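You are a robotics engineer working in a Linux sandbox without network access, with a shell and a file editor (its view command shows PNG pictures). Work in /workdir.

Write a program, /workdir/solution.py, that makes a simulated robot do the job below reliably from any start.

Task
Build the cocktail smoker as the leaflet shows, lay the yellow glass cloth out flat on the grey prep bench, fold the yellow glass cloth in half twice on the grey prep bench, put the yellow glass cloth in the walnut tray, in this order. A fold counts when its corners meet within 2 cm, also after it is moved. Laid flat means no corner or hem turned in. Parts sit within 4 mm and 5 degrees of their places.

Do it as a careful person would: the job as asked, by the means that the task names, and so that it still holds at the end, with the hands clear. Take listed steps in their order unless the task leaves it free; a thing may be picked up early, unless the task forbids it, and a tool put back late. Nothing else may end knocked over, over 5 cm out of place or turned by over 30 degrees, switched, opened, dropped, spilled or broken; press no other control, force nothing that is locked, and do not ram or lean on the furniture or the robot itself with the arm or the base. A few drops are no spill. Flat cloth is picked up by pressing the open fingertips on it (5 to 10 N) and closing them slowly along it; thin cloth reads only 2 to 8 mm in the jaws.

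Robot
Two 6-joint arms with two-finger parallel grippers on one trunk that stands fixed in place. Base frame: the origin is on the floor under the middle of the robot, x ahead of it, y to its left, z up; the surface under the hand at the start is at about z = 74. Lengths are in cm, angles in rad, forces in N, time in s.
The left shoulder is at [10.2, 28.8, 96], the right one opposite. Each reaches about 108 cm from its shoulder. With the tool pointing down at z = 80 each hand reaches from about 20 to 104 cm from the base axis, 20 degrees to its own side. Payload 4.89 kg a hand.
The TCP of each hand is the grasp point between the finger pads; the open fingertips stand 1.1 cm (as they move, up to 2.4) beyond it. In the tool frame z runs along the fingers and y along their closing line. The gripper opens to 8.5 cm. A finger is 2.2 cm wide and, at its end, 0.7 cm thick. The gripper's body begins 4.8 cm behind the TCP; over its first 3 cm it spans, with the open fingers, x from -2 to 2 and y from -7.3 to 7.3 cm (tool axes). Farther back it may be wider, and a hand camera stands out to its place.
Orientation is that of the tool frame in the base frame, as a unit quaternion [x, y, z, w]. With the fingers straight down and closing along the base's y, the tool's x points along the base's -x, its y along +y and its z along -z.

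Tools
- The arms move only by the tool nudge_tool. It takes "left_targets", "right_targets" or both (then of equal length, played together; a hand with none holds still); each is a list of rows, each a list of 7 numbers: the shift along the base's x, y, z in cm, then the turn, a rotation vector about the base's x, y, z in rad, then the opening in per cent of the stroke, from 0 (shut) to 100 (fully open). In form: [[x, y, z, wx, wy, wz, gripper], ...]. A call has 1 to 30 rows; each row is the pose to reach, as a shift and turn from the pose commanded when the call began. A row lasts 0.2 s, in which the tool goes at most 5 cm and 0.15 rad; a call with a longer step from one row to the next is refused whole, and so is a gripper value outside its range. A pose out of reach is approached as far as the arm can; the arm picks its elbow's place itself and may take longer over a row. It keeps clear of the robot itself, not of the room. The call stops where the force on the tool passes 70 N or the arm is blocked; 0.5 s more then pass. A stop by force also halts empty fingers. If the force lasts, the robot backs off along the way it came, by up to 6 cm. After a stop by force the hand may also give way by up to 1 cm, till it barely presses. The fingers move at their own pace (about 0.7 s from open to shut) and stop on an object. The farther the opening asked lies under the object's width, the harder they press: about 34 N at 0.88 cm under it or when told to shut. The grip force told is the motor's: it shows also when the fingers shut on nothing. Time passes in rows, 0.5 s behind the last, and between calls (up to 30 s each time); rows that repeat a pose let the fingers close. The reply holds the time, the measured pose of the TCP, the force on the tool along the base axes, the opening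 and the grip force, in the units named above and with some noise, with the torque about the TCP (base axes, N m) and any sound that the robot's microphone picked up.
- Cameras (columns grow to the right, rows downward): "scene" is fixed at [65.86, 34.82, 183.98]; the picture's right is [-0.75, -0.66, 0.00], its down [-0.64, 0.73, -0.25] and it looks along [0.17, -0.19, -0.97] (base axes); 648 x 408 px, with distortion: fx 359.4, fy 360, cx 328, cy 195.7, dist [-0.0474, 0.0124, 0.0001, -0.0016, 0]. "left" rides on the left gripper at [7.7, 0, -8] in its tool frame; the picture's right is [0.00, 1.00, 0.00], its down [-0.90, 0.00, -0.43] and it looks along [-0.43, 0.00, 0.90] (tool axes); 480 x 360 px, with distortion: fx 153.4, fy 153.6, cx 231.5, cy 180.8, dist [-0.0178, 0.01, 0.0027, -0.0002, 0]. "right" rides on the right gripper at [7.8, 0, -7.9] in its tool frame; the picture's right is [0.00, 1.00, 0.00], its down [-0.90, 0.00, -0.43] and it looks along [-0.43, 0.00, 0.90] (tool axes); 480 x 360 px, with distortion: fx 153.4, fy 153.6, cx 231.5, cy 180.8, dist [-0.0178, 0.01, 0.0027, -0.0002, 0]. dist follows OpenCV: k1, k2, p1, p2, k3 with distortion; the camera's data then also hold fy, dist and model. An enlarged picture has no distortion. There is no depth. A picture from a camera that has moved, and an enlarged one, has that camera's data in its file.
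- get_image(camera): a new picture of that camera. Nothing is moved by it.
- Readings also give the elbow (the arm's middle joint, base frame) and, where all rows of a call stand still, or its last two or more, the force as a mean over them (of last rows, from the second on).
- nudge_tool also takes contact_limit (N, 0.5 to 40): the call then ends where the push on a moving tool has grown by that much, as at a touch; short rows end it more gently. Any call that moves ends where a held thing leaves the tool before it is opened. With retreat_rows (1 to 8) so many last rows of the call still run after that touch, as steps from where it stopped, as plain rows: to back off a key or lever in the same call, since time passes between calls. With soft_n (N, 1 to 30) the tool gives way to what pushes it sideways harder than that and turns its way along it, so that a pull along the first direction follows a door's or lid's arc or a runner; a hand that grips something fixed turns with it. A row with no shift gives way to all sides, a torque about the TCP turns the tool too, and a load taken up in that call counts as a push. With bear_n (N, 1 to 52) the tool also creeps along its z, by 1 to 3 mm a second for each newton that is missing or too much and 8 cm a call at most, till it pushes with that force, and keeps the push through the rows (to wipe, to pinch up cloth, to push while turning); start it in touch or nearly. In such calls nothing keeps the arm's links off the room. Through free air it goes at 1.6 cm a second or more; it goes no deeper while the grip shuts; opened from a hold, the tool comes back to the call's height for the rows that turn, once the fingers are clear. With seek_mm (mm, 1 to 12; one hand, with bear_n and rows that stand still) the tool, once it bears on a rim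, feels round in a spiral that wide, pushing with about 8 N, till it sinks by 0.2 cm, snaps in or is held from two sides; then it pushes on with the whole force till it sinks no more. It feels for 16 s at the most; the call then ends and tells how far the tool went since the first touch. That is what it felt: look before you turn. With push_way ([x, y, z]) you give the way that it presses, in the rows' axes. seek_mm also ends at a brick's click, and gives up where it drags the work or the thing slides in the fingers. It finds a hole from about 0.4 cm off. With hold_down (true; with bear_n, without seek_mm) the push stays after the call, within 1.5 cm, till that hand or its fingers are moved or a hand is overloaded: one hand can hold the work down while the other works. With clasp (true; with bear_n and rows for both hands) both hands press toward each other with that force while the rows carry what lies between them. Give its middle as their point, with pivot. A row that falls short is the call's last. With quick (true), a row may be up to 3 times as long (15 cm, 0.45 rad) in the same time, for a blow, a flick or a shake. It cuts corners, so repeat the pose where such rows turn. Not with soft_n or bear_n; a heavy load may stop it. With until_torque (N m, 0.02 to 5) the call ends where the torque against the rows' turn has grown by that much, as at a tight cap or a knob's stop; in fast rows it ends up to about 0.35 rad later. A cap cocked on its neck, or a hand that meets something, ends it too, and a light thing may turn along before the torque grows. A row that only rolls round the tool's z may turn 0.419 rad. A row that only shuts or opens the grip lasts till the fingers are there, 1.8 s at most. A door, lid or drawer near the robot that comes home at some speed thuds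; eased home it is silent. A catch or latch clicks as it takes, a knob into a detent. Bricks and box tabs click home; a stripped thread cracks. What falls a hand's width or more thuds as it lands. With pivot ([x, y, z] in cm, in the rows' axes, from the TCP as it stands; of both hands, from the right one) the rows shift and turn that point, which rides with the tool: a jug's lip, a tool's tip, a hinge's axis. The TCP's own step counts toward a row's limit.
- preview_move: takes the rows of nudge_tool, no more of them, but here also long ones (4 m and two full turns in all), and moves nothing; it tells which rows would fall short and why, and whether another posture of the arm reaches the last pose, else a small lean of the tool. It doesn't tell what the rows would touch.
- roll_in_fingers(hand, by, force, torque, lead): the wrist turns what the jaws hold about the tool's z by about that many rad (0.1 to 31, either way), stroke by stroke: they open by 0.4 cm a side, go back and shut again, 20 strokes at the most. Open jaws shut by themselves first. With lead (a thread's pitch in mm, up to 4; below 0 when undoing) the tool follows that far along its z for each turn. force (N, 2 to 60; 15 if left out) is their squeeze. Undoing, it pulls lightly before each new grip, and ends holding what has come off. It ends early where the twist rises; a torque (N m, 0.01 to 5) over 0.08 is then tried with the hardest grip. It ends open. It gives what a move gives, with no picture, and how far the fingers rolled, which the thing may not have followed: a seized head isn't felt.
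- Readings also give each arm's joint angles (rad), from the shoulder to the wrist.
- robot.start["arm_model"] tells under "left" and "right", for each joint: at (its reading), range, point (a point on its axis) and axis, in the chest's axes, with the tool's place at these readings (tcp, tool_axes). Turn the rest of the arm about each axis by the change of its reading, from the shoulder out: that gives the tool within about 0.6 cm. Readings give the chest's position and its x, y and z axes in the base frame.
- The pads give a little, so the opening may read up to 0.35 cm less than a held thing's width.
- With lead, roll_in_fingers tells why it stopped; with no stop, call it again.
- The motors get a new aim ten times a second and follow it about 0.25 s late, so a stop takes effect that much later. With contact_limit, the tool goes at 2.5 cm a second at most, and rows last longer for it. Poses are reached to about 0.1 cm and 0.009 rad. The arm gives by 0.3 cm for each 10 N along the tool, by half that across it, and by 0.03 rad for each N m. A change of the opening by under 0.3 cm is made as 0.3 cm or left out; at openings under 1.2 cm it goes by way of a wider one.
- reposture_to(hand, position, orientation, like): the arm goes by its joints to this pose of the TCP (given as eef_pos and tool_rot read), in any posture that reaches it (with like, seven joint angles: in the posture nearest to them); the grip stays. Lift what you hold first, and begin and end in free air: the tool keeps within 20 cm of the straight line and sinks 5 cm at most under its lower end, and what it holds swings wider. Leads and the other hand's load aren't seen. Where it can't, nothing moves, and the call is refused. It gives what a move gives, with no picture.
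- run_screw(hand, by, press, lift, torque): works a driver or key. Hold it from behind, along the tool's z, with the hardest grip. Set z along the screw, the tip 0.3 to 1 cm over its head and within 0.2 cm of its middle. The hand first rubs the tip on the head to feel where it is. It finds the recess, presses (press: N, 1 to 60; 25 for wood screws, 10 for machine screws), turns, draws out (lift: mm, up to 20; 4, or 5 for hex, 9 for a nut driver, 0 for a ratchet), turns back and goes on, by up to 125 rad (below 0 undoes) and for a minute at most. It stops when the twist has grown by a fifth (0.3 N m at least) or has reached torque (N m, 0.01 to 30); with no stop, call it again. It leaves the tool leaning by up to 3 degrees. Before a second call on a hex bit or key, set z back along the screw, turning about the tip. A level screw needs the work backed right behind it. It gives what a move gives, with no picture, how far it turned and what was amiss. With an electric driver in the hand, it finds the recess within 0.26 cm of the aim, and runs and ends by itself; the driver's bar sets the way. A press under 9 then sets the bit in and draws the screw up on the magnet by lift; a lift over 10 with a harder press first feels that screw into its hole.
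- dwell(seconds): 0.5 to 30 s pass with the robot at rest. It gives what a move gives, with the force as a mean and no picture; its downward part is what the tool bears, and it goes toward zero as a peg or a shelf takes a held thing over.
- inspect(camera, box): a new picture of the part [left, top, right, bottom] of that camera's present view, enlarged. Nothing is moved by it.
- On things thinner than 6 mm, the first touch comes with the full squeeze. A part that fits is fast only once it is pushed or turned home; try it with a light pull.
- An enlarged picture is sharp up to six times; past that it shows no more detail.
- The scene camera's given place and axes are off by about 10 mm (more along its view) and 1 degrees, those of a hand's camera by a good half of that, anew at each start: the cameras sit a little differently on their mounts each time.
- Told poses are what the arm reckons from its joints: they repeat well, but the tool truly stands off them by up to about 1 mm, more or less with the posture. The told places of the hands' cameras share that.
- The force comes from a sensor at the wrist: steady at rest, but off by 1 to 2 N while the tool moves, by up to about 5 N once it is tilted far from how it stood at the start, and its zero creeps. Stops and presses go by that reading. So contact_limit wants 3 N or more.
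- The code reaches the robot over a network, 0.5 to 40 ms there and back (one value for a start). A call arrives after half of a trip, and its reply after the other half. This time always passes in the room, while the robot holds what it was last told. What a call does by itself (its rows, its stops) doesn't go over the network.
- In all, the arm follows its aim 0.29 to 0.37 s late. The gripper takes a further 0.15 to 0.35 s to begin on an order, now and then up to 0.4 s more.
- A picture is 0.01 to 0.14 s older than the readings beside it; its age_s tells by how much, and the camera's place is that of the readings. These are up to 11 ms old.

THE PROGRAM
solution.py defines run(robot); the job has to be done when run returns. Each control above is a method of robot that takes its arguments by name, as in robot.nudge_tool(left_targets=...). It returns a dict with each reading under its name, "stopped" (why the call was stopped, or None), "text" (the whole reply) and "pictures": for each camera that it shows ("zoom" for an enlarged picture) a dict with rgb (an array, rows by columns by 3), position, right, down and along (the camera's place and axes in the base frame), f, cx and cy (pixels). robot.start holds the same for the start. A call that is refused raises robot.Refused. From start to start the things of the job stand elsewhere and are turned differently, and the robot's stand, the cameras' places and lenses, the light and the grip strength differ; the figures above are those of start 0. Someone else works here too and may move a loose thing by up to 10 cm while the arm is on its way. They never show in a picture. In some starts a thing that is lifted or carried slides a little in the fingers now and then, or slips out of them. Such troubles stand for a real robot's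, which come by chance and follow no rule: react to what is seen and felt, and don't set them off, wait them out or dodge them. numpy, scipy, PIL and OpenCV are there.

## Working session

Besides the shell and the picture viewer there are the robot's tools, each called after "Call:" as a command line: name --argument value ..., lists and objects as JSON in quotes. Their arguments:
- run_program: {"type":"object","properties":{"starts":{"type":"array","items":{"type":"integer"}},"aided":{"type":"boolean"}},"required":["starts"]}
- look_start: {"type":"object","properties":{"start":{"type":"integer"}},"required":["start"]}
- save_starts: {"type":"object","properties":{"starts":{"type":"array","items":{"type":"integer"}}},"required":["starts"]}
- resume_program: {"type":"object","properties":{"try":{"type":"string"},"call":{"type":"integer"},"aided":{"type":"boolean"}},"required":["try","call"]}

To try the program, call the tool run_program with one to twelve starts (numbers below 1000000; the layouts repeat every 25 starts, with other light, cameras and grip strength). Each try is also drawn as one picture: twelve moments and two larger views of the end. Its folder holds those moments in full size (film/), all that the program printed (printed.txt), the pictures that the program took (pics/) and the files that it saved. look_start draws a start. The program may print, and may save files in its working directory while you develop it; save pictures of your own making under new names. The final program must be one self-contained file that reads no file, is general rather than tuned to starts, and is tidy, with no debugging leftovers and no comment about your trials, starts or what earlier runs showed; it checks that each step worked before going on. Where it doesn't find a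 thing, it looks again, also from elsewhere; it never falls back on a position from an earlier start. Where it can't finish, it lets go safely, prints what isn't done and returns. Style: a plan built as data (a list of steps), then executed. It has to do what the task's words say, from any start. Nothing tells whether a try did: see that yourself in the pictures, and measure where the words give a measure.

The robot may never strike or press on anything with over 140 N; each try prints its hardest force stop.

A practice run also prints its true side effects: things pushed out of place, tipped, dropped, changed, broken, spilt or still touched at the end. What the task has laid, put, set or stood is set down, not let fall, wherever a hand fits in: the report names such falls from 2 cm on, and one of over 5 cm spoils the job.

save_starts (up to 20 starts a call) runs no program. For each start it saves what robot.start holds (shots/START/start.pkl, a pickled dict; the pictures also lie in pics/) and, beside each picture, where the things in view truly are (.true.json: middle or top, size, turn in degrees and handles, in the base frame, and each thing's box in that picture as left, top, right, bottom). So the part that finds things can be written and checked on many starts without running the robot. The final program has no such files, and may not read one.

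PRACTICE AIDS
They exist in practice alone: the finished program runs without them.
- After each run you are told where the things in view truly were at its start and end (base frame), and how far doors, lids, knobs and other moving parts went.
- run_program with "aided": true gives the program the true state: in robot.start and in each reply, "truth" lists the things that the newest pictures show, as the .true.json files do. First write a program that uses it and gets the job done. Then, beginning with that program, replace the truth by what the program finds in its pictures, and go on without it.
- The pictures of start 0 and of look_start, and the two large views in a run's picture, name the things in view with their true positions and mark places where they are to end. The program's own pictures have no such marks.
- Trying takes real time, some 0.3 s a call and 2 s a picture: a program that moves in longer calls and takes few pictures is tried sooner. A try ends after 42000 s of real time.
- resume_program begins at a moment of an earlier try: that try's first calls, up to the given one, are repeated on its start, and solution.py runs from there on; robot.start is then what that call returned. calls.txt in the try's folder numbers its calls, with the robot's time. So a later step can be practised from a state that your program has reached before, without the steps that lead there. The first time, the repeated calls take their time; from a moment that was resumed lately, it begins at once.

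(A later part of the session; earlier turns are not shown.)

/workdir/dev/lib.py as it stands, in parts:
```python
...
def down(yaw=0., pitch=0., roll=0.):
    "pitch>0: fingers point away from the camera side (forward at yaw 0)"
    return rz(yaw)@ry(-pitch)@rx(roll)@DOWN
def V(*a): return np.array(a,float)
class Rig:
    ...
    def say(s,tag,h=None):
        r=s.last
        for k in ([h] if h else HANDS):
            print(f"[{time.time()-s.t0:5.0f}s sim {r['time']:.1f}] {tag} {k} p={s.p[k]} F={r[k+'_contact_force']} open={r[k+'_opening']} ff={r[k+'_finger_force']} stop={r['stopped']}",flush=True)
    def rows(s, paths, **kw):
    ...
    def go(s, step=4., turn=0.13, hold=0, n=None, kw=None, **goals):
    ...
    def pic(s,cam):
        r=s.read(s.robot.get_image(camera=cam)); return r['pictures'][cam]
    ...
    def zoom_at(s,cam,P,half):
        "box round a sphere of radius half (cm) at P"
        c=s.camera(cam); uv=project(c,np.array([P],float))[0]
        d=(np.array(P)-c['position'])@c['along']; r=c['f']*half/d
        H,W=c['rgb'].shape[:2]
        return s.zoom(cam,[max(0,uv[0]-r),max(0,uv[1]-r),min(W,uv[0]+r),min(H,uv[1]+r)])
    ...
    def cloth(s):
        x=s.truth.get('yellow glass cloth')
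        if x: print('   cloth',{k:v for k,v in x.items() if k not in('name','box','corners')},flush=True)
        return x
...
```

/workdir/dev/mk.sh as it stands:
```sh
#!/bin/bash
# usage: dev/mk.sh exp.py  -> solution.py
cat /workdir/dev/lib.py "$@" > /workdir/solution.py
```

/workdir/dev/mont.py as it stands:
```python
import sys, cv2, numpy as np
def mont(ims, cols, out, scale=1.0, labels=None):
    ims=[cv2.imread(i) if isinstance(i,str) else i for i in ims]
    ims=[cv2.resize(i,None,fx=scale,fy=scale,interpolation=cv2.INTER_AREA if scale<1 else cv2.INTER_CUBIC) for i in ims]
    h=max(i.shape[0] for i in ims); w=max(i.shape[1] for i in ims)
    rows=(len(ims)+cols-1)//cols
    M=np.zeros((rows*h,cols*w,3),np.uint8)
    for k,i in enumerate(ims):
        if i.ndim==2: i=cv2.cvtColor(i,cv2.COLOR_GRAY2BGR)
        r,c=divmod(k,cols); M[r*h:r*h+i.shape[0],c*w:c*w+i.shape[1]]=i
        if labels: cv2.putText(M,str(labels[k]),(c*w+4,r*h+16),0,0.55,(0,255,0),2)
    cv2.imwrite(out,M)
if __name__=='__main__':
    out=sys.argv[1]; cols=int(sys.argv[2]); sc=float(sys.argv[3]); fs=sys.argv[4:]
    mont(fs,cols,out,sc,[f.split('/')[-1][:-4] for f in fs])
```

View /workdir/view/a.png

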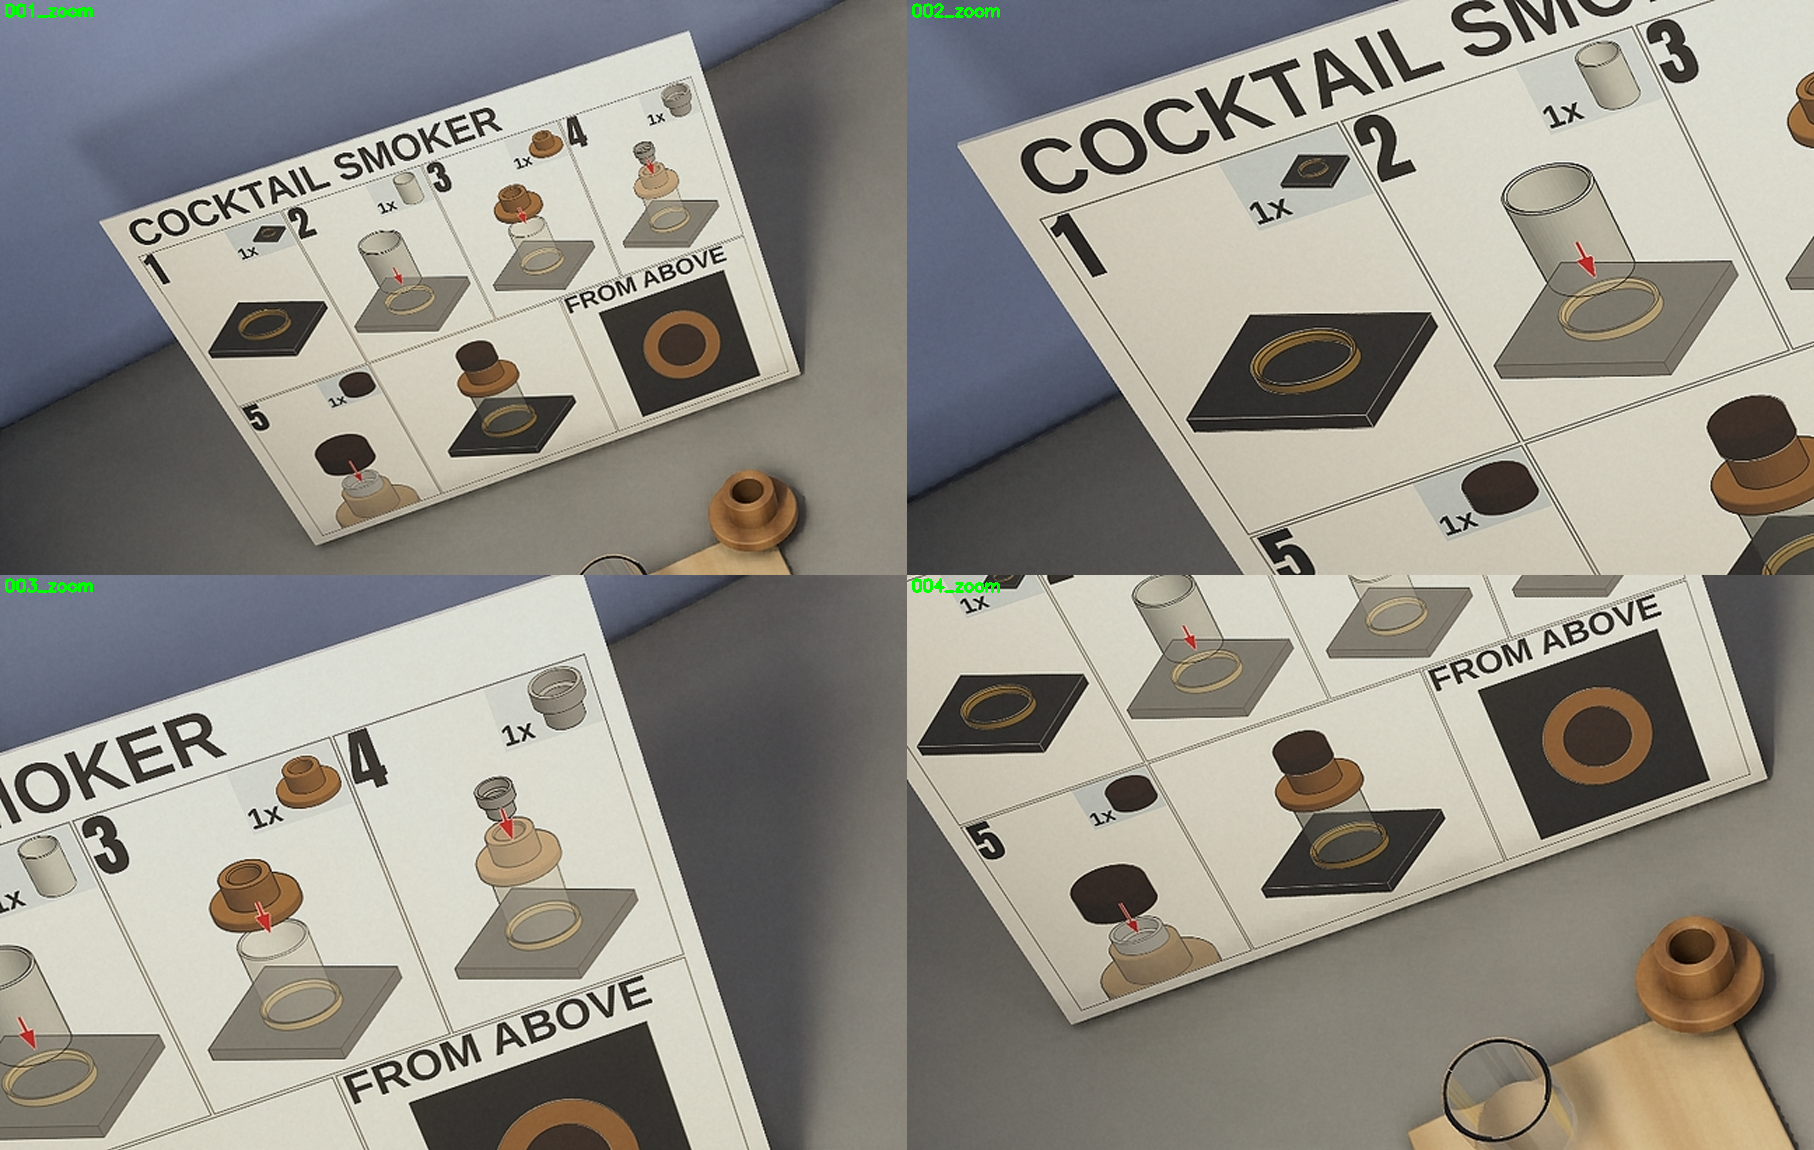

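View /workdir/runs/004_start4/film.png

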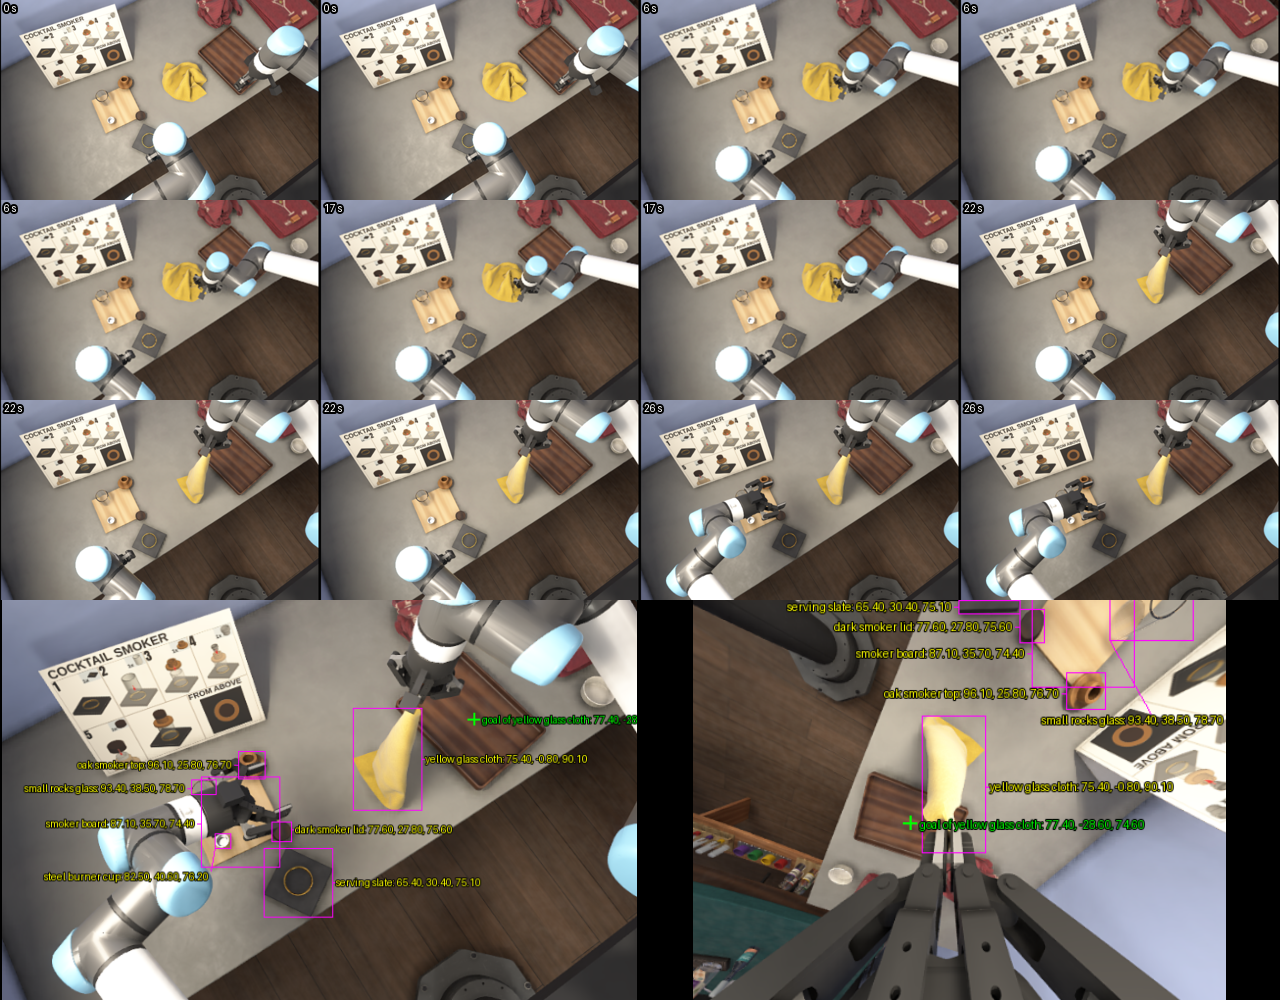

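```bash
cd /workdir; cat > dev/pv.sh <<'E'
#!/bin/bash
# usage: pv.sh run cols scale [pattern]
R=$(ls -d /workdir/runs/$1_* | head -1); rm -f /workdir/view/a.png
python3 /workdir/dev/mont.py /workdir/view/a.png $2 $3 $(ls $R/pics/*.png | grep -v '/000_' | grep -E "${4:-.}")
E
chmod +x dev/pv.sh; dev/pv.sh 004 3 0.8
```

```text
(no output)
```

View /workdir/view/a.png

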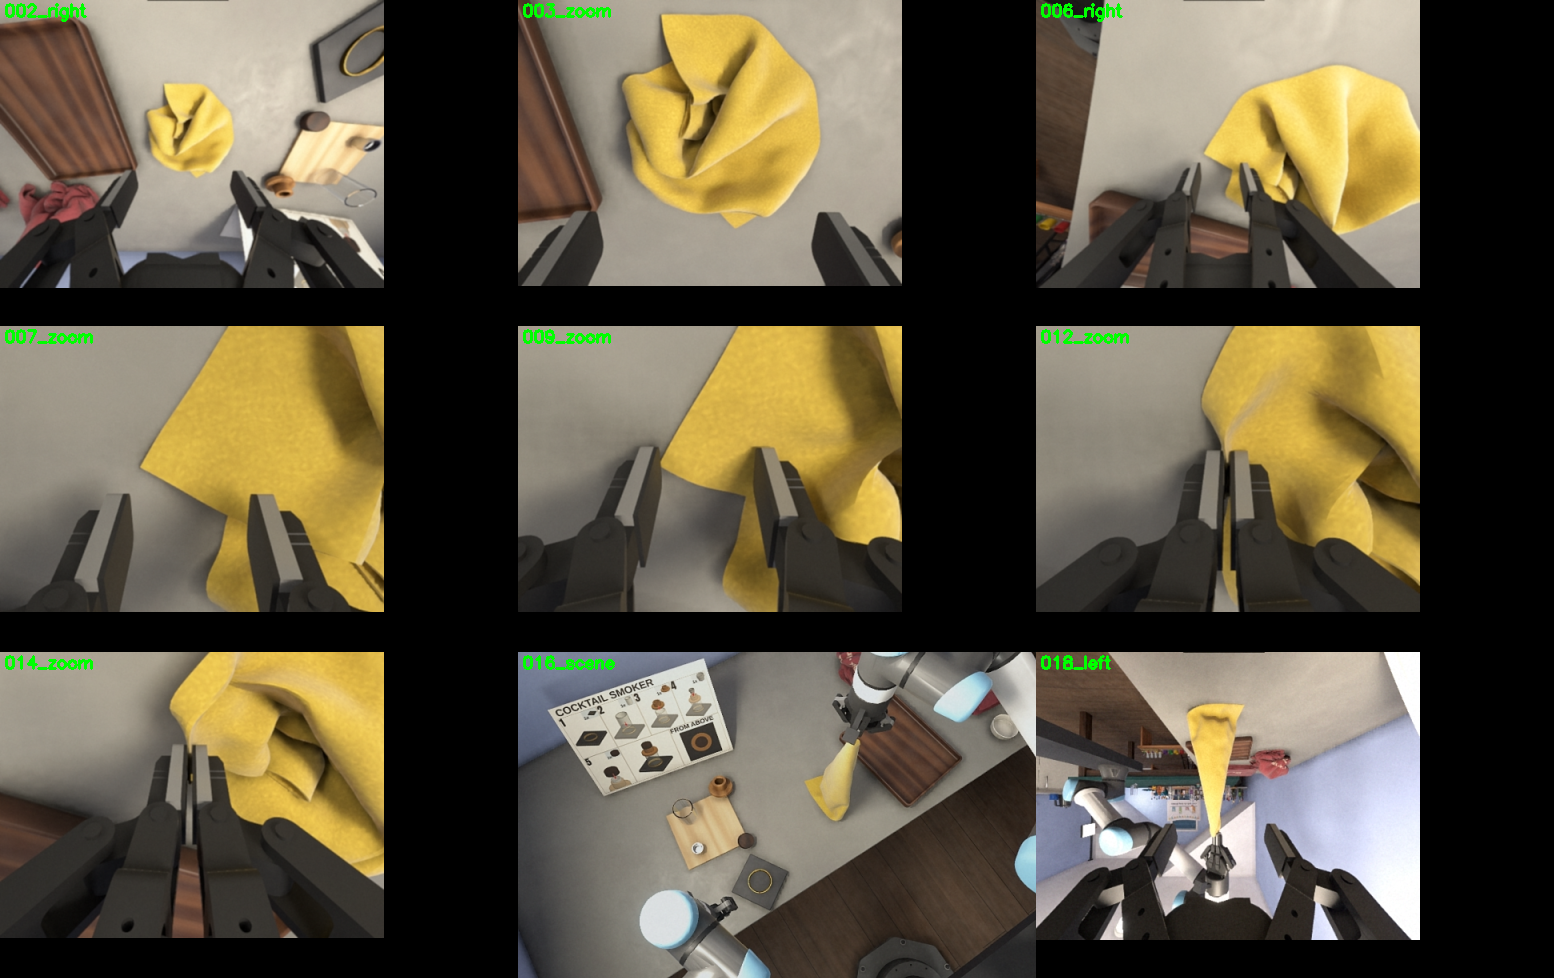

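```bash
cd /workdir; cat > dev/lay.py <<'E'
import json,numpy as np
def things(i):
    T={}
    for c in ['scene','left','right']:
        for x in json.load(open(f'/workdir/shots/{i}/pics/000_{c}.true.json'))['things']: T[x['name']]=x
    return T
def poly(c,sx,sy,yaw):
    a=np.radians(yaw); R=np.array([[np.cos(a),-np.sin(a)],[np.sin(a),np.cos(a)]])
    return np.array([[sx,sy],[-sx,sy],[-sx,-sy],[sx,-sy]])/2@R.T+np.array(c[:2])
if __name__=='__main__':
  for i in range(25):
    T=things(i); t=T['cloth tray']; s=T['serving slate']
    tp=poly(t['top'],25,31,t['yaw']); sp=poly(s['centre'],12,12,s['yaw'])
    k=tp[:,1].argmax(); m=sp[:,1].argmin()
    print(i,'tray top',tp[k].round(1),'x',tp[:,0].min().round(1),tp[:,0].max().round(1),'slate low',sp[m].round(1),'gap',(sp[m,1]-tp[k,1]).round(1),'stack',s['centre'][1], 'edge',T['grey prep bench']['top'][0]-39.5)
E
python3 dev/lay.py
cat >> dev/lib.py <<'E'
SH={'left':V(6,42,96),'right':V(6,-42,96)}
def spare(h,p,R):
    "cm of reach to spare"
    z=R[:,2]; w=np.asarray(p,float)-24.2*z-SH[h]; d=np.hypot(w[0],w[1]); sg=1 if h=='left' else -1
    a=np.arctan2(w[1],w[0])+sg*np.arcsin(13.4/d); e=V(np.cos(a),np.sin(a),0); n=V(-e[1],e[0],0)
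    ax=np.cross(z,n); ax/=np.linalg.norm(ax)
    q=w-10*ax
    return 81.7-np.hypot(q@e,q[2])
def lean(h,p,yaw,margin=2.,tip=2.4):
    "rotation with fingertip at p, leaning outward as little as needed"
    o=np.asarray(p,float)-SH[h]; o[2]=0; o/=np.linalg.norm(o)
    for t in np.arange(0,1.2,0.05):
        R=Rot.from_rotvec(t*np.cross(V(0,0,-1),o)).as_matrix()@down(yaw)
        if spare(h,p-tip*R[:,2],R)>margin: break
    return R
E
python3 -c "
import sys; sys.path.insert(0,'dev')
from lib import *
print(spare('right',[76.39,-2.11,114.42],down(1.)))
for pt in (0,.2,.35,.5,.7):
    R=down(-.42,pt); print(pt, spare('left',V(95,2,74)-2.4*R[:,2],R))
"
```

```text
0 tray top [ 90.1 -23. ] x 59.2 91.8 slate low [70.4 23.7] gap 46.7 stack 31.7 edge 57.3
1 tray top [89.3 -4.1] x 58.8 93.6 slate low [70.9 37.1] gap 41.2 stack 44.3 edge 57.3
2 tray top [ 94.8 -18.3] x 63.8 94.8 slate low [68.8 29.9] gap 48.2 stack 37.2 edge 57.3
3 tray top [ 93.  -24.1] x 62.0 93.8 slate low [70.7 20.6] gap 44.7 stack 27.3 edge 57.3
4 tray top [ 91.  -14.1] x 60.3 94.5 slate low [63.6 22.1] gap 36.2 stack 30.4 edge 57.3
5 tray top [ 59.7 -17.3] x 58.4 90.6 slate low [70.9 38.5] gap 55.8 stack 45.9 edge 57.3
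6 tray top [ 91.3 -21. ] x 60.4 93.0 slate low [68.4 21.6] gap 42.6 stack 29.4 edge 57.3
7 tray top [61.2 -2.4] x 58.6 92.0 slate low [72.3 38.4] gap 40.8 stack 44.5 edge 57.3
8 tray top [ 64.1 -15.7] x 61.1 94.9 slate low [63.2 27.8] gap 43.5 stack 35.5 edge 57.3
9 tray top [95.3 -7.6] x 64.3 95.7 slate low [69.7 34.6] gap 42.2 stack 42.8 edge 62.3
10 tray top [64.  -5.9] x 61.0 94.8 slate low [61.6 46.9] gap 52.8 stack 53.3 edge 57.3
11 tray top [92.2 -4.6] x 61.2 93.0 slate low [68.7 46.5] gap 51.1 stack 54.8 edge 57.3
12 tray top [ 91.1 -22.8] x 60.2 93.2 slate low [69.1 21.4] gap 44.2 stack 29.5 edge 57.3
13 tray top [90.7 -8.9] x 60.0 94.6 slate low [64.  36.9] gap 45.8 stack 44.1 edge 57.3
14 tray top [ 89.5 -11.9] x 58.7 92.5 slate low [65.2 27.6] gap 39.5 stack 35.7 edge 57.3
15 tray top [ 61.7 -16.6] x 60.9 92.7 slate low [64.4 23.6] gap 40.2 stack 31.6 edge 57.3
16 tray top [91.4 -5.5] x 60.4 91.4 slate low [63.1 48.6] gap 54.1 stack 55.5 edge 57.3
17 tray top [ 64.4 -21.2] x 58.8 94.6 slate low [70.3 29.7] gap 51.0 stack 36.7 edge 57.3
18 tray top [ 62.  -16.3] x 61.6 93.0 slate low [61.3 34.3] gap 50.6 stack 40.6 edge 57.3
19 tray top [ 61.7 -18.8] x 58.7 92.5 slate low [64.1 16.7] gap 35.5 stack 24.9 edge 57.3
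20 tray top [ 93.5 -26.5] x 62.5 93.5 slate low [70.8 30.2] gap 56.7 stack 37.0 edge 57.3
21 tray top [ 64. -20.] x 63.6 95.0 slate low [66.8 22.4] gap 42.4 stack 30.9 edge 57.3
22 tray top [ 62.4 -16.3] x 62.0 93.4 slate low [61.3 23.5] gap 39.9 stack 30.8 edge 57.3
23 tray top [ 59.8 -21.6] x 58.5 90.7 slate low [60.8 23.3] gap 44.9 stack 30.3 edge 57.3
24 tray top [ 90.5 -10.1] x 59.6 91.8 slate low [63.5 35. ] gap 45.1 stack 41.9 edge 57.3
-0.07452904562936169
0 -5.073138103050141
0.2 0.16444160615900216
0.35 3.6712439349671087
0.5 6.6651095242933
0.7 9.62529485889796
```

```bash
cd /workdir; cat > dev/cl.py <<'E'

def pinch(g,h,P,R,width=40,force=7,tag=''):
    "P: point on the bench between the fingertips"
    z=R[:,2]; P=V(P[0],P[1],74.)
    g.go(**{h:(P-2.4*z+V(0,0,8),R,width)})
    g.go(**{h:(P-2.4*z+V(0,0,1.8),R,width)})
    g.go(**{h:(P-2.4*z+V(0,0,-1),R,width)},step=0.5,kw=dict(contact_limit=4)); g.say('touch'+tag,h)
    p,R=g.p[h],g.R[h]
    g.rows({h:[(p,R,w) for w in (width,width*.7,width*.4,0,0)]},bear_n=force); g.say('pinch'+tag,h)
E
cat > dev/e2.py <<'E'

def run(robot):
    g=Rig(robot); c=g.cloth()
    C=np.array(c['own_corners']); mid=np.array(c['centre'])
    g.go(right=([62,-25,100],down(),None),left=([75,20,105],down(),None))
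    P=C[3]-1.2*V(.9,.4,0)
    R=lean('left',P,0.)
    pinch(g,'left',P,R,width=35); g.cloth()
    g.zoom_at('left',P,6)
    g.go(left=(g.p['left']+V(0,0,8),None,None),step=2); g.cloth()
    g.zoom_at('left',g.p['left'],8)
    g.go(left=([84,16,86],down(0,0,-.3),None),step=2); g.cloth()
    g.go(right=([68,-10,95],down(),None)); g.pic('right'); g.zoom_at('scene',mid,22)
    C=np.array(g.cloth()['own_corners'])
    P=C[2]+1.5*V(.85,.5,0)
    pinch(g,'right',P,down(0),width=35); g.cloth()
    g.go(right=(g.p['right']+V(0,0,8),None,None),step=2); g.cloth()
    g.go(right=([72,-14,108],down(0,0,.3),None),left=([72,14,108],down(0,0,-.3),None),step=3); g.say('up'); g.cloth()
    g.zoom_at('scene',[72,0,95],28)
    for w in (16,17,18,18.5,19):
        g.go(right=([72,-w,108],None,None),left=([72,w,108],None,None),hold=3); g.say('w%.1f'%w); print(g.last['left_mean force'],g.last['right_mean force']); g.cloth()
        if abs(g.last['left_mean force'][1]-g.last['right_mean force'][1])>4: break
    g.zoom_at('scene',[72,0,95],28); g.pic('left'); g.pic('right')
E
dev/mk.sh dev/cl.py dev/e2.py
```

```text
(no output)
```

Call:
run_program --starts '[0]' --aided true

```text
start 0: the program ran to its end; ended at 39 s after 27 calls; force stops 0; side effects: glass cloth is still touched; picture: runs/005_start0/film.png
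truly, at the start (base frame, cm): serving slate middle [67.6, 31.7, 75.1], turned -116.0 degrees; small rocks glass middle [90.2, 48.8, 77.8], turned -44.0 degrees; oak smoker top middle [93.7, 28.8, 77.0], turned -179.0 degrees; steel burner cup middle [84.3, 37.9, 76.2], turned -179.0 degrees; dark smoker lid middle [83.4, 31.5, 75.9], turned 87.0 degrees; yellow glass cloth middle [81.9, -1.3, 76.0], its own corners [[84.1, -10.0, 74.1], [72.7, -2.2, 74.4], [70.1, -5.6, 74.4], [95.0, 2.1, 74.1]], 34% lying open; grey prep bench top [96.8, 2.3, 74.0], turned -90.0 degrees; cloth tray top [75.5, -36.6, 74.6], turned -86.0 degrees; walnut tray middle [75.5, -36.6, 75.3], turned -86.0 degrees; smoker board middle [89.4, 33.5, 74.4], turned -89.0 degrees
truly, at the end (base frame, cm): serving slate middle [67.6, 31.7, 75.1], turned -116.0 degrees; small rocks glass middle [90.2, 48.8, 77.8], turned -44.0 degrees; oak smoker top middle [93.7, 28.8, 77.0], turned -179.0 degrees; steel burner cup middle [84.3, 37.9, 76.2], turned -179.0 degrees; dark smoker lid middle [83.4, 31.5, 75.9], turned 87.0 degrees; yellow glass cloth middle [77.4, -14.0, 85.1], its own corners [[86.2, -11.6, 74.1], [66.2, -14.9, 84.7], [70.7, -18.7, 106.8], [68.4, -4.4, 74.1]], 26% lying open; grey prep bench top [96.8, 2.3, 74.0], turned -90.0 degrees; cloth tray top [75.5, -36.6, 74.6], turned -86.0 degrees; walnut tray middle [75.5, -36.6, 75.3], turned -86.0 degrees; smoker board middle [89.4, 33.5, 74.4], turned -89.0 degrees
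3, 2.4, 74.1]], 'lies_open': 0.34}
[   59s sim 31.7] up left p=[ 72.04  14.   107.98] F=[0.8, 0.4, 0.1] open=0.0 ff=27.3 stop=None
[   59s sim 31.7] up right p=[ 71.99 -13.96 108.03] F=[-0.5, -1.3, -0.3] open=0.2 ff=5.0 stop=None
   cloth {'centre': [77.2, -10.9, 85.0], 'top_z': 107.5, 'own_corners': [[86.2, -11.5, 74.1], [67.6, -8.3, 84.6], [70.7, -13.6, 107.0], [70.0, 0.8, 74.1]], 'lies_open': 0.26}
[   63s sim 33.2] w16.0 left p=[ 71.96  15.97 108.  ] F=[0.3, -0.3, 0.4] open=0.0 ff=26.9 stop=None
[   63s sim 33.2] w16.0 right p=[ 72.02 -16.02 108.01] F=[-0.9, -0.8, 0.6] open=0.2 ff=4.2 stop=None
[0.44, -0.03, 0.2] [-0.92, -1.04, 0.19]
   cloth {'centre': [77.3, -11.9, 85.1], 'top_z': 107.5, 'own_corners': [[86.2, -11.5, 74.1], [66.8, -13.3, 84.3], [70.7, -15.7, 106.9], [69.3, -0.8, 74.1]], 'lies_open': 0.25}
[   68s sim 34.7] w17.0 left p=[ 71.97  17.05 108.05] F=[0.6, -0.1, 0.4] open=0.0 ff=27.5 stop=None
[   68s sim 34.7] w17.0 right p=[ 71.95 -17.03 107.99] F=[-0.5, -0.6, 0.0] open=0.2 ff=4.2 stop=None
[0.41, -0.04, 0.31] [-0.57, -0.97, -0.01]
   cloth {'centre': [77.2, -12.5, 85.1], 'top_z': 107.4, 'own_corners': [[86.2, -11.5, 74.1], [66.3, -12.8, 84.6], [70.6, -16.7, 106.9], [69.0, -1.6, 74.1]], 'lies_open': 0.26}
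[   72s sim 36.2] w18.0 left p=[ 72.06  17.95 108.03] F=[0.5, -0.5, 0.2] open=0.0 ff=27.1 stop=None
[   72s sim 36.2] w18.0 right p=[ 72.02 -17.94 107.96] F=[-0.2, -1.0, -0.1] open=0.2 ff=5.2 stop=None
[0.52, -0.3, -0.07] [-0.4, -0.99, 0.06]
   cloth {'centre': [77.4, -13.5, 85.0], 'top_z': 107.4, 'own_corners': [[86.2, -11.5, 74.1], [66.4, -13.6, 84.6], [70.7, -17.6, 106.9], [68.5, -4.2, 74.1]], 'lies_open': 0.25}
[   75s sim 37.7] w18.5 left p=[ 72.02  18.47 107.9 ] F=[0.9, -0.4, 0.2] open=0.0 ff=27.4 stop=None
[   75s sim 37.7] w18.5 right p=[ 71.97 -18.55 108.06] F=[-0.9, -1.2, 0.2] open=0.2 ff=4.7 stop=None
[0.71, -0.23, 0.23] [-0.8, -1.19, 0.02]
   cloth {'centre': [77.4, -13.7, 85.1], 'top_z': 107.5, 'own_corners': [[86.2, -11.6, 74.1], [66.2, -14.1, 84.8], [70.6, -18.2, 107.0], [68.5, -4.2, 74.1]], 'lies_open': 0.26}
[   79s sim 39.1] w19.0 left p=[ 71.96  19.   108.02] F=[0.8, -0.6, 0.2] open=0.0 ff=27.1 stop=None
[   79s sim 39.1] w19.0 right p=[ 72.08 -19.02 107.91] F=[-0.7, -0.8, 0.0] open=0.2 ff=4.7 stop=None
[0.73, -0.37, 0.15] [-0.74, -0.93, -0.08]
   cloth {'centre': [77.4, -14.0, 85.1], 'top_z': 107.4, 'own_corners': [[86.2, -11.6, 74.1], [66.0, -15.1, 84.7], [70.7, -18.7, 106.9], [68.4, -4.4, 74.1]], 'lies_open': 0.26}
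```

```bash
cd /workdir; head -16 runs/005_start0/printed.txt | cut -c1-220; dev/pv.sh 005 3 0.8
```

```text
   cloth {'centre': [81.9, -1.3, 76.0], 'top_z': 80.5, 'own_corners': [[84.1, -10.0, 74.1], [72.7, -2.2, 74.4], [70.1, -5.6, 74.4], [95.0, 2.1, 74.1]], 'lies_open': 0.34}
[    8s sim 7.7] touch left p=[93.33  1.75 76.58] F=[-1.1, 1.1, 1.3] open=3.0 ff=0.6 stop=stopped in row 6 (left hand): the force on the tool changed by as much as was asked; the commanded pose now lies on the row's line
[   15s sim 10.3] pinch left p=[93.53  1.76 76.52] F=[-1.7, 1.9, 6.9] open=0.0 ff=27.5 stop=None
   cloth {'centre': [82.2, -1.3, 75.9], 'top_z': 80.5, 'own_corners': [[84.0, -10.0, 74.1], [72.5, -2.1, 74.2], [68.8, -3.8, 74.5], [95.4, 1.4, 74.1]], 'lies_open': 0.34}
   cloth {'centre': [82.2, -1.2, 75.9], 'top_z': 80.5, 'own_corners': [[84.0, -10.0, 74.1], [72.5, -2.1, 74.2], [68.8, -3.9, 74.5], [95.4, 1.0, 74.1]], 'lies_open': 0.35}
   cloth {'centre': [82.2, -1.2, 75.9], 'top_z': 80.5, 'own_corners': [[84.0, -10.0, 74.1], [72.5, -2.1, 74.2], [68.8, -3.9, 74.5], [95.4, 1.0, 74.1]], 'lies_open': 0.35}
   cloth {'centre': [82.2, -1.2, 75.9], 'top_z': 80.5, 'own_corners': [[84.0, -10.0, 74.1], [72.5, -2.1, 74.2], [68.8, -3.9, 74.5], [95.4, 1.0, 74.1]], 'lies_open': 0.35}
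[   29s sim 20.6] touch right p=[70.11 -3.07 76.44] F=[-0.5, -0.5, 1.8] open=3.0 ff=0.1 stop=stopped in row 6 (right hand): the force on the tool changed by as much as was asked; the commanded pose now lies on the row's 
[   48s sim 27.7] pinch right p=[70.12 -3.11 76.49] F=[-1.2, -0.5, 6.6] open=0.28 ff=7.0 stop=None
   cloth {'centre': [82.0, -1.3, 75.9], 'top_z': 80.5, 'own_corners': [[84.0, -10.0, 74.1], [72.4, -2.5, 74.1], [68.9, -3.1, 75.4], [95.5, 1.7, 74.1]], 'lies_open': 0.34}
   cloth {'centre': [81.9, -1.7, 76.4], 'top_z': 83.8, 'own_corners': [[84.0, -10.0, 74.1], [71.6, -3.6, 74.9], [68.8, -3.2, 83.0], [95.3, 2.4, 74.1]], 'lies_open': 0.34}
[   59s sim 31.7] up left p=[ 72.04  14.   107.98] F=[0.8, 0.4, 0.1] open=0.0 ff=27.3 stop=None
[   59s sim 31.7] up right p=[ 71.99 -13.96 108.03] F=[-0.5, -1.3, -0.3] open=0.2 ff=5.0 stop=None
   cloth {'centre': [77.2, -10.9, 85.0], 'top_z': 107.5, 'own_corners': [[86.2, -11.5, 74.1], [67.6, -8.3, 84.6], [70.7, -13.6, 107.0], [70.0, 0.8, 74.1]], 'lies_open': 0.26}
[   63s sim 33.2] w16.0 left p=[ 71.96  15.97 108.  ] F=[0.3, -0.3, 0.4] open=0.0 ff=26.9 stop=None
[   63s sim 33.2] w16.0 right p=[ 72.02 -16.02 108.01] F=[-0.9, -0.8, 0.6] open=0.2 ff=4.2 stop=None
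```

View /workdir/view/a.png

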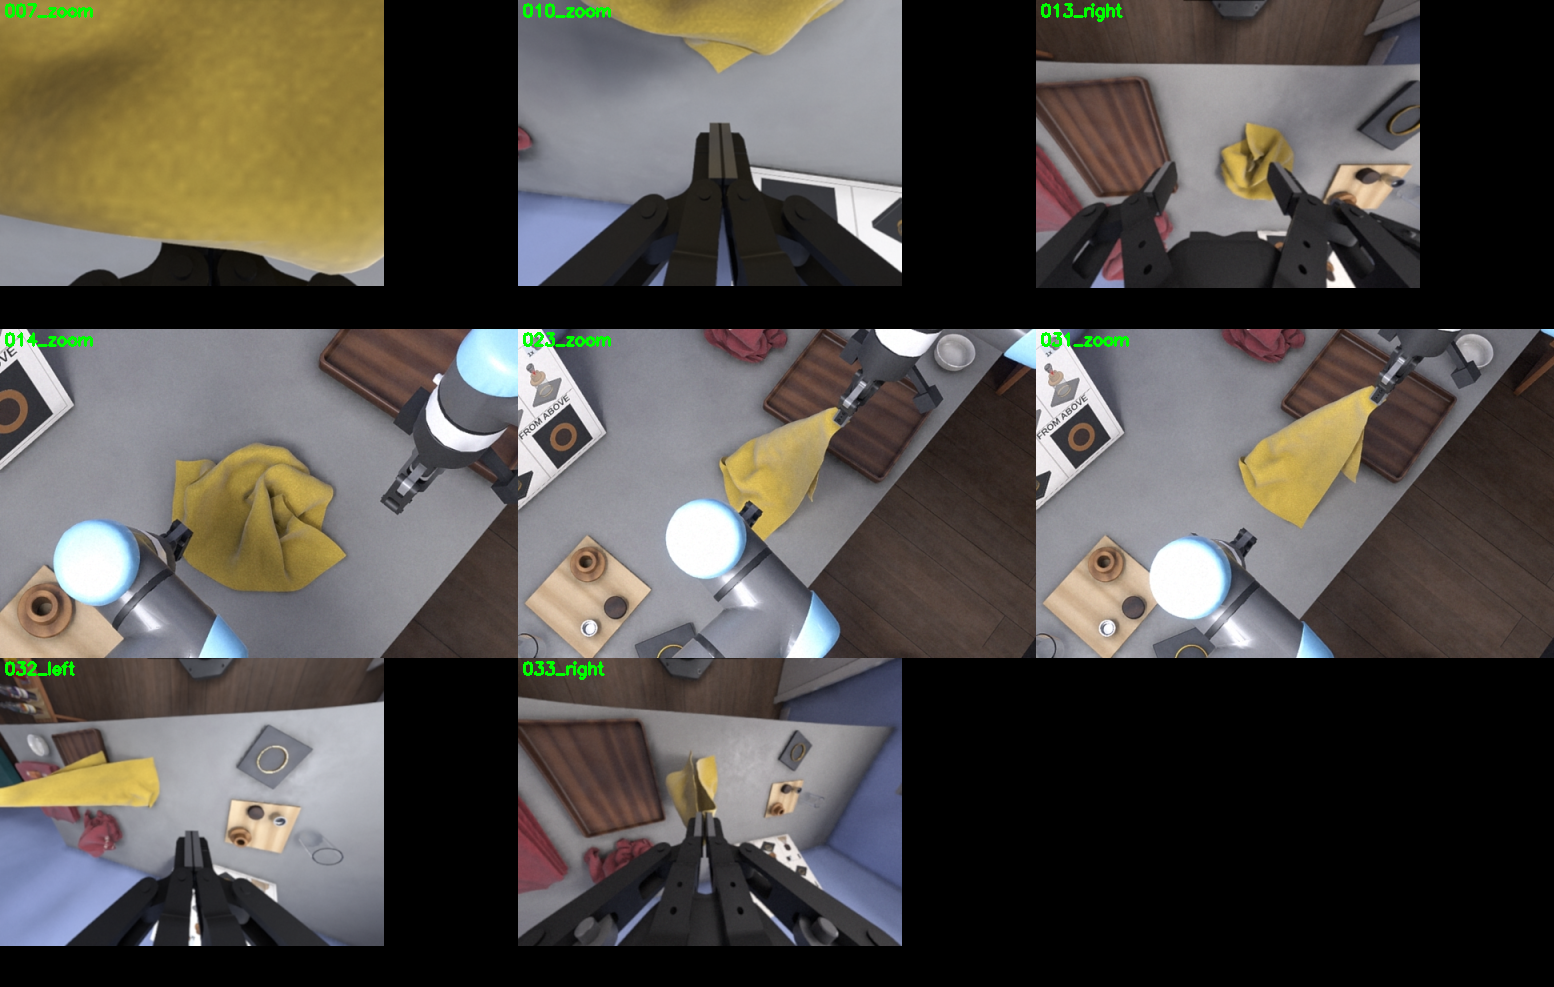

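```bash
cd /workdir; tail -8 runs/005_start0/calls.txt; cat > dev/e3.py <<'E'

def run(robot):
    g=Rig(robot); g.pic('scene'); g.g['right']=0; c=g.cloth()
    g.go(right=([80,-25,92],down(0,0,.3),None),left=([70,12,100],down(),40),step=2); 
    g.pic('left'); C=np.array(g.cloth()['own_corners'])
    g.zoom_at('left',C[3],8)
    a=C[2]-C[3]; b=C[0]-C[3]; a[2]=b[2]=0; a/=np.linalg.norm(a); b/=np.linalg.norm(b)
    print(a,b)
    d=(a+b)/np.linalg.norm(a+b)
    P=C[3]+2*d
    yaw=(np.arctan2(d[1],d[0])-np.pi/2+np.pi/2)%np.pi-np.pi/2
    pinch(g,'left',P,down(yaw),width=45); g.cloth()
    g.zoom_at('left',P,6)
    g.go(left=(g.p['left']+V(0,0,8),None,None),step=2); g.cloth()
    g.go(right=([72,-14,106],down(0,0,.3),None),left=([72,14,106],down(0,0,-.3),None),step=3); g.say('up'); g.cloth()
    g.zoom_at('scene',[72,0,95],28)
    for w in (16,17,18,18.5,19):
        g.go(right=([72,-w,106],None,None),left=([72,w,106],None,None),hold=3); g.say('w%.1f'%w); print(g.last['left_mean force'],g.last['right_mean force']); g.cloth()
        if abs(g.last['left_mean force'][1]-g.last['right_mean force'][1])>4: break
    g.zoom_at('scene',[72,0,95],28); g.pic('left'); g.pic('right')
E
dev/mk.sh dev/cl.py dev/e3.py
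```

```text
20 33.2 s nudge_tool
21 34.7 s nudge_tool
22 36.2 s nudge_tool
23 37.7 s nudge_tool
24 39.1 s nudge_tool
25 39.2 s inspect
26 39.2 s get_image
27 39.3 s get_image
```

Call:
resume_program --try "runs/005_start0" --call 27 --aided true

```text
start 0: the program ran to its end; ended at 61 s after 21 calls; force stops 0; side effects: glass cloth is still touched; picture: runs/006_start0/film.png
truly, at the start (base frame, cm): serving slate middle [67.6, 31.7, 75.1], turned -116.0 degrees; small rocks glass middle [90.2, 48.8, 77.8], turned -44.0 degrees; oak smoker top middle [93.7, 28.8, 77.0], turned -179.0 degrees; steel burner cup middle [84.3, 37.9, 76.2], turned -179.0 degrees; dark smoker lid middle [83.4, 31.5, 75.9], turned 87.0 degrees; yellow glass cloth middle [81.9, -1.3, 76.0], its own corners [[84.1, -10.0, 74.1], [72.7, -2.2, 74.4], [70.1, -5.6, 74.4], [95.0, 2.1, 74.1]], 34% lying open; grey prep bench top [96.8, 2.3, 74.0], turned -90.0 degrees; cloth tray top [75.5, -36.6, 74.6], turned -86.0 degrees; walnut tray middle [75.5, -36.6, 75.3], turned -86.0 degrees; smoker board middle [89.4, 33.5, 74.4], turned -89.0 degrees
truly, at the end (base frame, cm): serving slate middle [67.6, 31.7, 75.1], turned -116.0 degrees; small rocks glass middle [90.2, 48.8, 77.8], turned -44.0 degrees; oak smoker top middle [93.7, 28.8, 77.0], turned -179.0 degrees; steel burner cup middle [84.3, 37.9, 76.2], turned -179.0 degrees; dark smoker lid middle [83.4, 31.5, 75.9], turned 87.0 degrees; yellow glass cloth middle [73.6, 0.1, 93.4], its own corners [[76.0, 19.0, 80.5], [73.9, -19.7, 81.2], [70.7, -18.1, 105.0], [71.9, 18.1, 103.1]], 19% lying open; grey prep bench top [96.8, 2.3, 74.0], turned -90.0 degrees; cloth tray top [75.5, -36.6,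 74.6], turned -86.0 degrees; walnut tray middle [75.5, -36.6, 75.3], turned -86.0 degrees; smoker board middle [89.4, 33.5, 74.4], turned -89.0 degrees
tool got
[   46s sim 50.4] pinch left p=[70.08 -6.6  76.41] F=[0.1, -0.5, 6.5] open=0.25 ff=33.6 stop=None
   cloth {'centre': [80.2, -18.3, 77.4], 'top_z': 91.5, 'own_corners': [[86.2, -11.0, 74.1], [75.0, -19.9, 74.1], [78.6, -24.6, 91.0], [70.0, -6.5, 74.0]], 'lies_open': 0.38}
   cloth {'centre': [80.0, -17.9, 78.3], 'top_z': 91.5, 'own_corners': [[85.3, -10.2, 74.1], [74.8, -19.9, 74.1], [78.6, -24.6, 91.0], [69.8, -6.4, 81.4]], 'lies_open': 0.38}
[   66s sim 54.8] up left p=[ 71.99  14.02 105.99] F=[0.4, -0.5, 0.3] open=0.25 ff=33.9 stop=None
[   66s sim 54.8] up right p=[ 72.03 -14.01 105.97] F=[-0.5, -1.1, -0.4] open=0.2 ff=4.7 stop=None
   cloth {'centre': [73.4, -0.1, 91.6], 'top_z': 105.4, 'own_corners': [[75.8, 18.8, 81.1], [71.2, -18.7, 81.9], [70.7, -13.6, 104.9], [71.9, 13.8, 103.1]], 'lies_open': 0.28}
[   74s sim 56.3] w16.0 left p=[ 71.99  16.02 106.02] F=[1.0, -0.4, -0.1] open=0.25 ff=33.9 stop=None
[   74s sim 56.3] w16.0 right p=[ 71.92 -15.99 106.07] F=[-0.8, -1.1, 0.0] open=0.2 ff=4.5 stop=None
[0.69, -0.41, -0.01] [-0.87, -1.28, -0.02]
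   cloth {'centre': [73.5, 0.1, 92.3], 'top_z': 105.5, 'own_corners': [[76.3, 18.9, 80.9], [72.2, -19.2, 81.6], [70.6, -15.7, 105.0], [71.9, 15.8, 103.2]], 'lies_open': 0.25}
[   80s sim 57.8] w17.0 left p=[ 71.97  16.96 106.  ] F=[0.9, -0.3, 0.3] open=0.25 ff=34.0 stop=None
[   80s sim 57.8] w17.0 right p=[ 72.08 -16.98 105.96] F=[-1.1, -1.1, -0.3] open=0.2 ff=5.2 stop=None
[0.77, -0.37, 0.2] [-0.97, -1.13, -0.1]
   cloth {'centre': [73.6, 0.2, 92.7], 'top_z': 105.4, 'own_corners': [[76.2, 19.1, 80.8], [73.6, -19.3, 81.3], [70.8, -16.6, 104.9], [71.9, 16.7, 103.2]], 'lies_open': 0.22}
[   87s sim 59.3] w18.0 left p=[ 72.04  17.94 105.99] F=[0.7, -1.2, 0.0] open=0.25 ff=34.0 stop=None
[   87s sim 59.3] w18.0 right p=[ 71.92 -18.   105.98] F=[-0.8, -0.3, 0.2] open=0.2 ff=4.4 stop=None
[0.69, -1.03, 0.08] [-0.79, -0.39, 0.03]
   cloth {'centre': [73.7, 0.2, 93.2], 'top_z': 105.4, 'own_corners': [[76.5, 19.0, 80.6], [73.9, -19.5, 81.2], [70.6, -17.7, 104.9], [72.0, 17.7, 103.1]], 'lies_open': 0.2}
[   92s sim 60.8] w18.5 left p=[ 72.    18.37 105.99] F=[0.8, -5.4, 0.1] open=0.25 ff=33.6 stop=None
[   92s sim 60.8] w18.5 right p=[ 71.98 -18.4  106.03] F=[-0.8, 3.5, 0.1] open=0.2 ff=5.2 stop=None
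[0.95, -4.8, 0.16] [-0.84, 3.18, 0.07]
   cloth {'centre': [73.6, 0.1, 93.4], 'top_z': 105.4, 'own_corners': [[76.2, 19.0, 80.5], [74.0, -19.7, 81.2], [70.7, -18.1, 105.0], [71.9, 18.1, 103.1]], 'lies_open': 0.2}
```

```bash
cd /workdir; dev/pv.sh 006 3 0.8; cat runs/006_start0/calls.txt | tail -12
```

```text
37 50.4 s nudge_tool
38 50.5 s inspect
39 51.9 s nudge_tool
40 54.8 s nudge_tool
41 54.9 s inspect
42 56.3 s nudge_tool
43 57.8 s nudge_tool
44 59.3 s nudge_tool
45 60.8 s nudge_tool
46 60.8 s inspect
47 60.9 s get_image
48 60.9 s get_image
```

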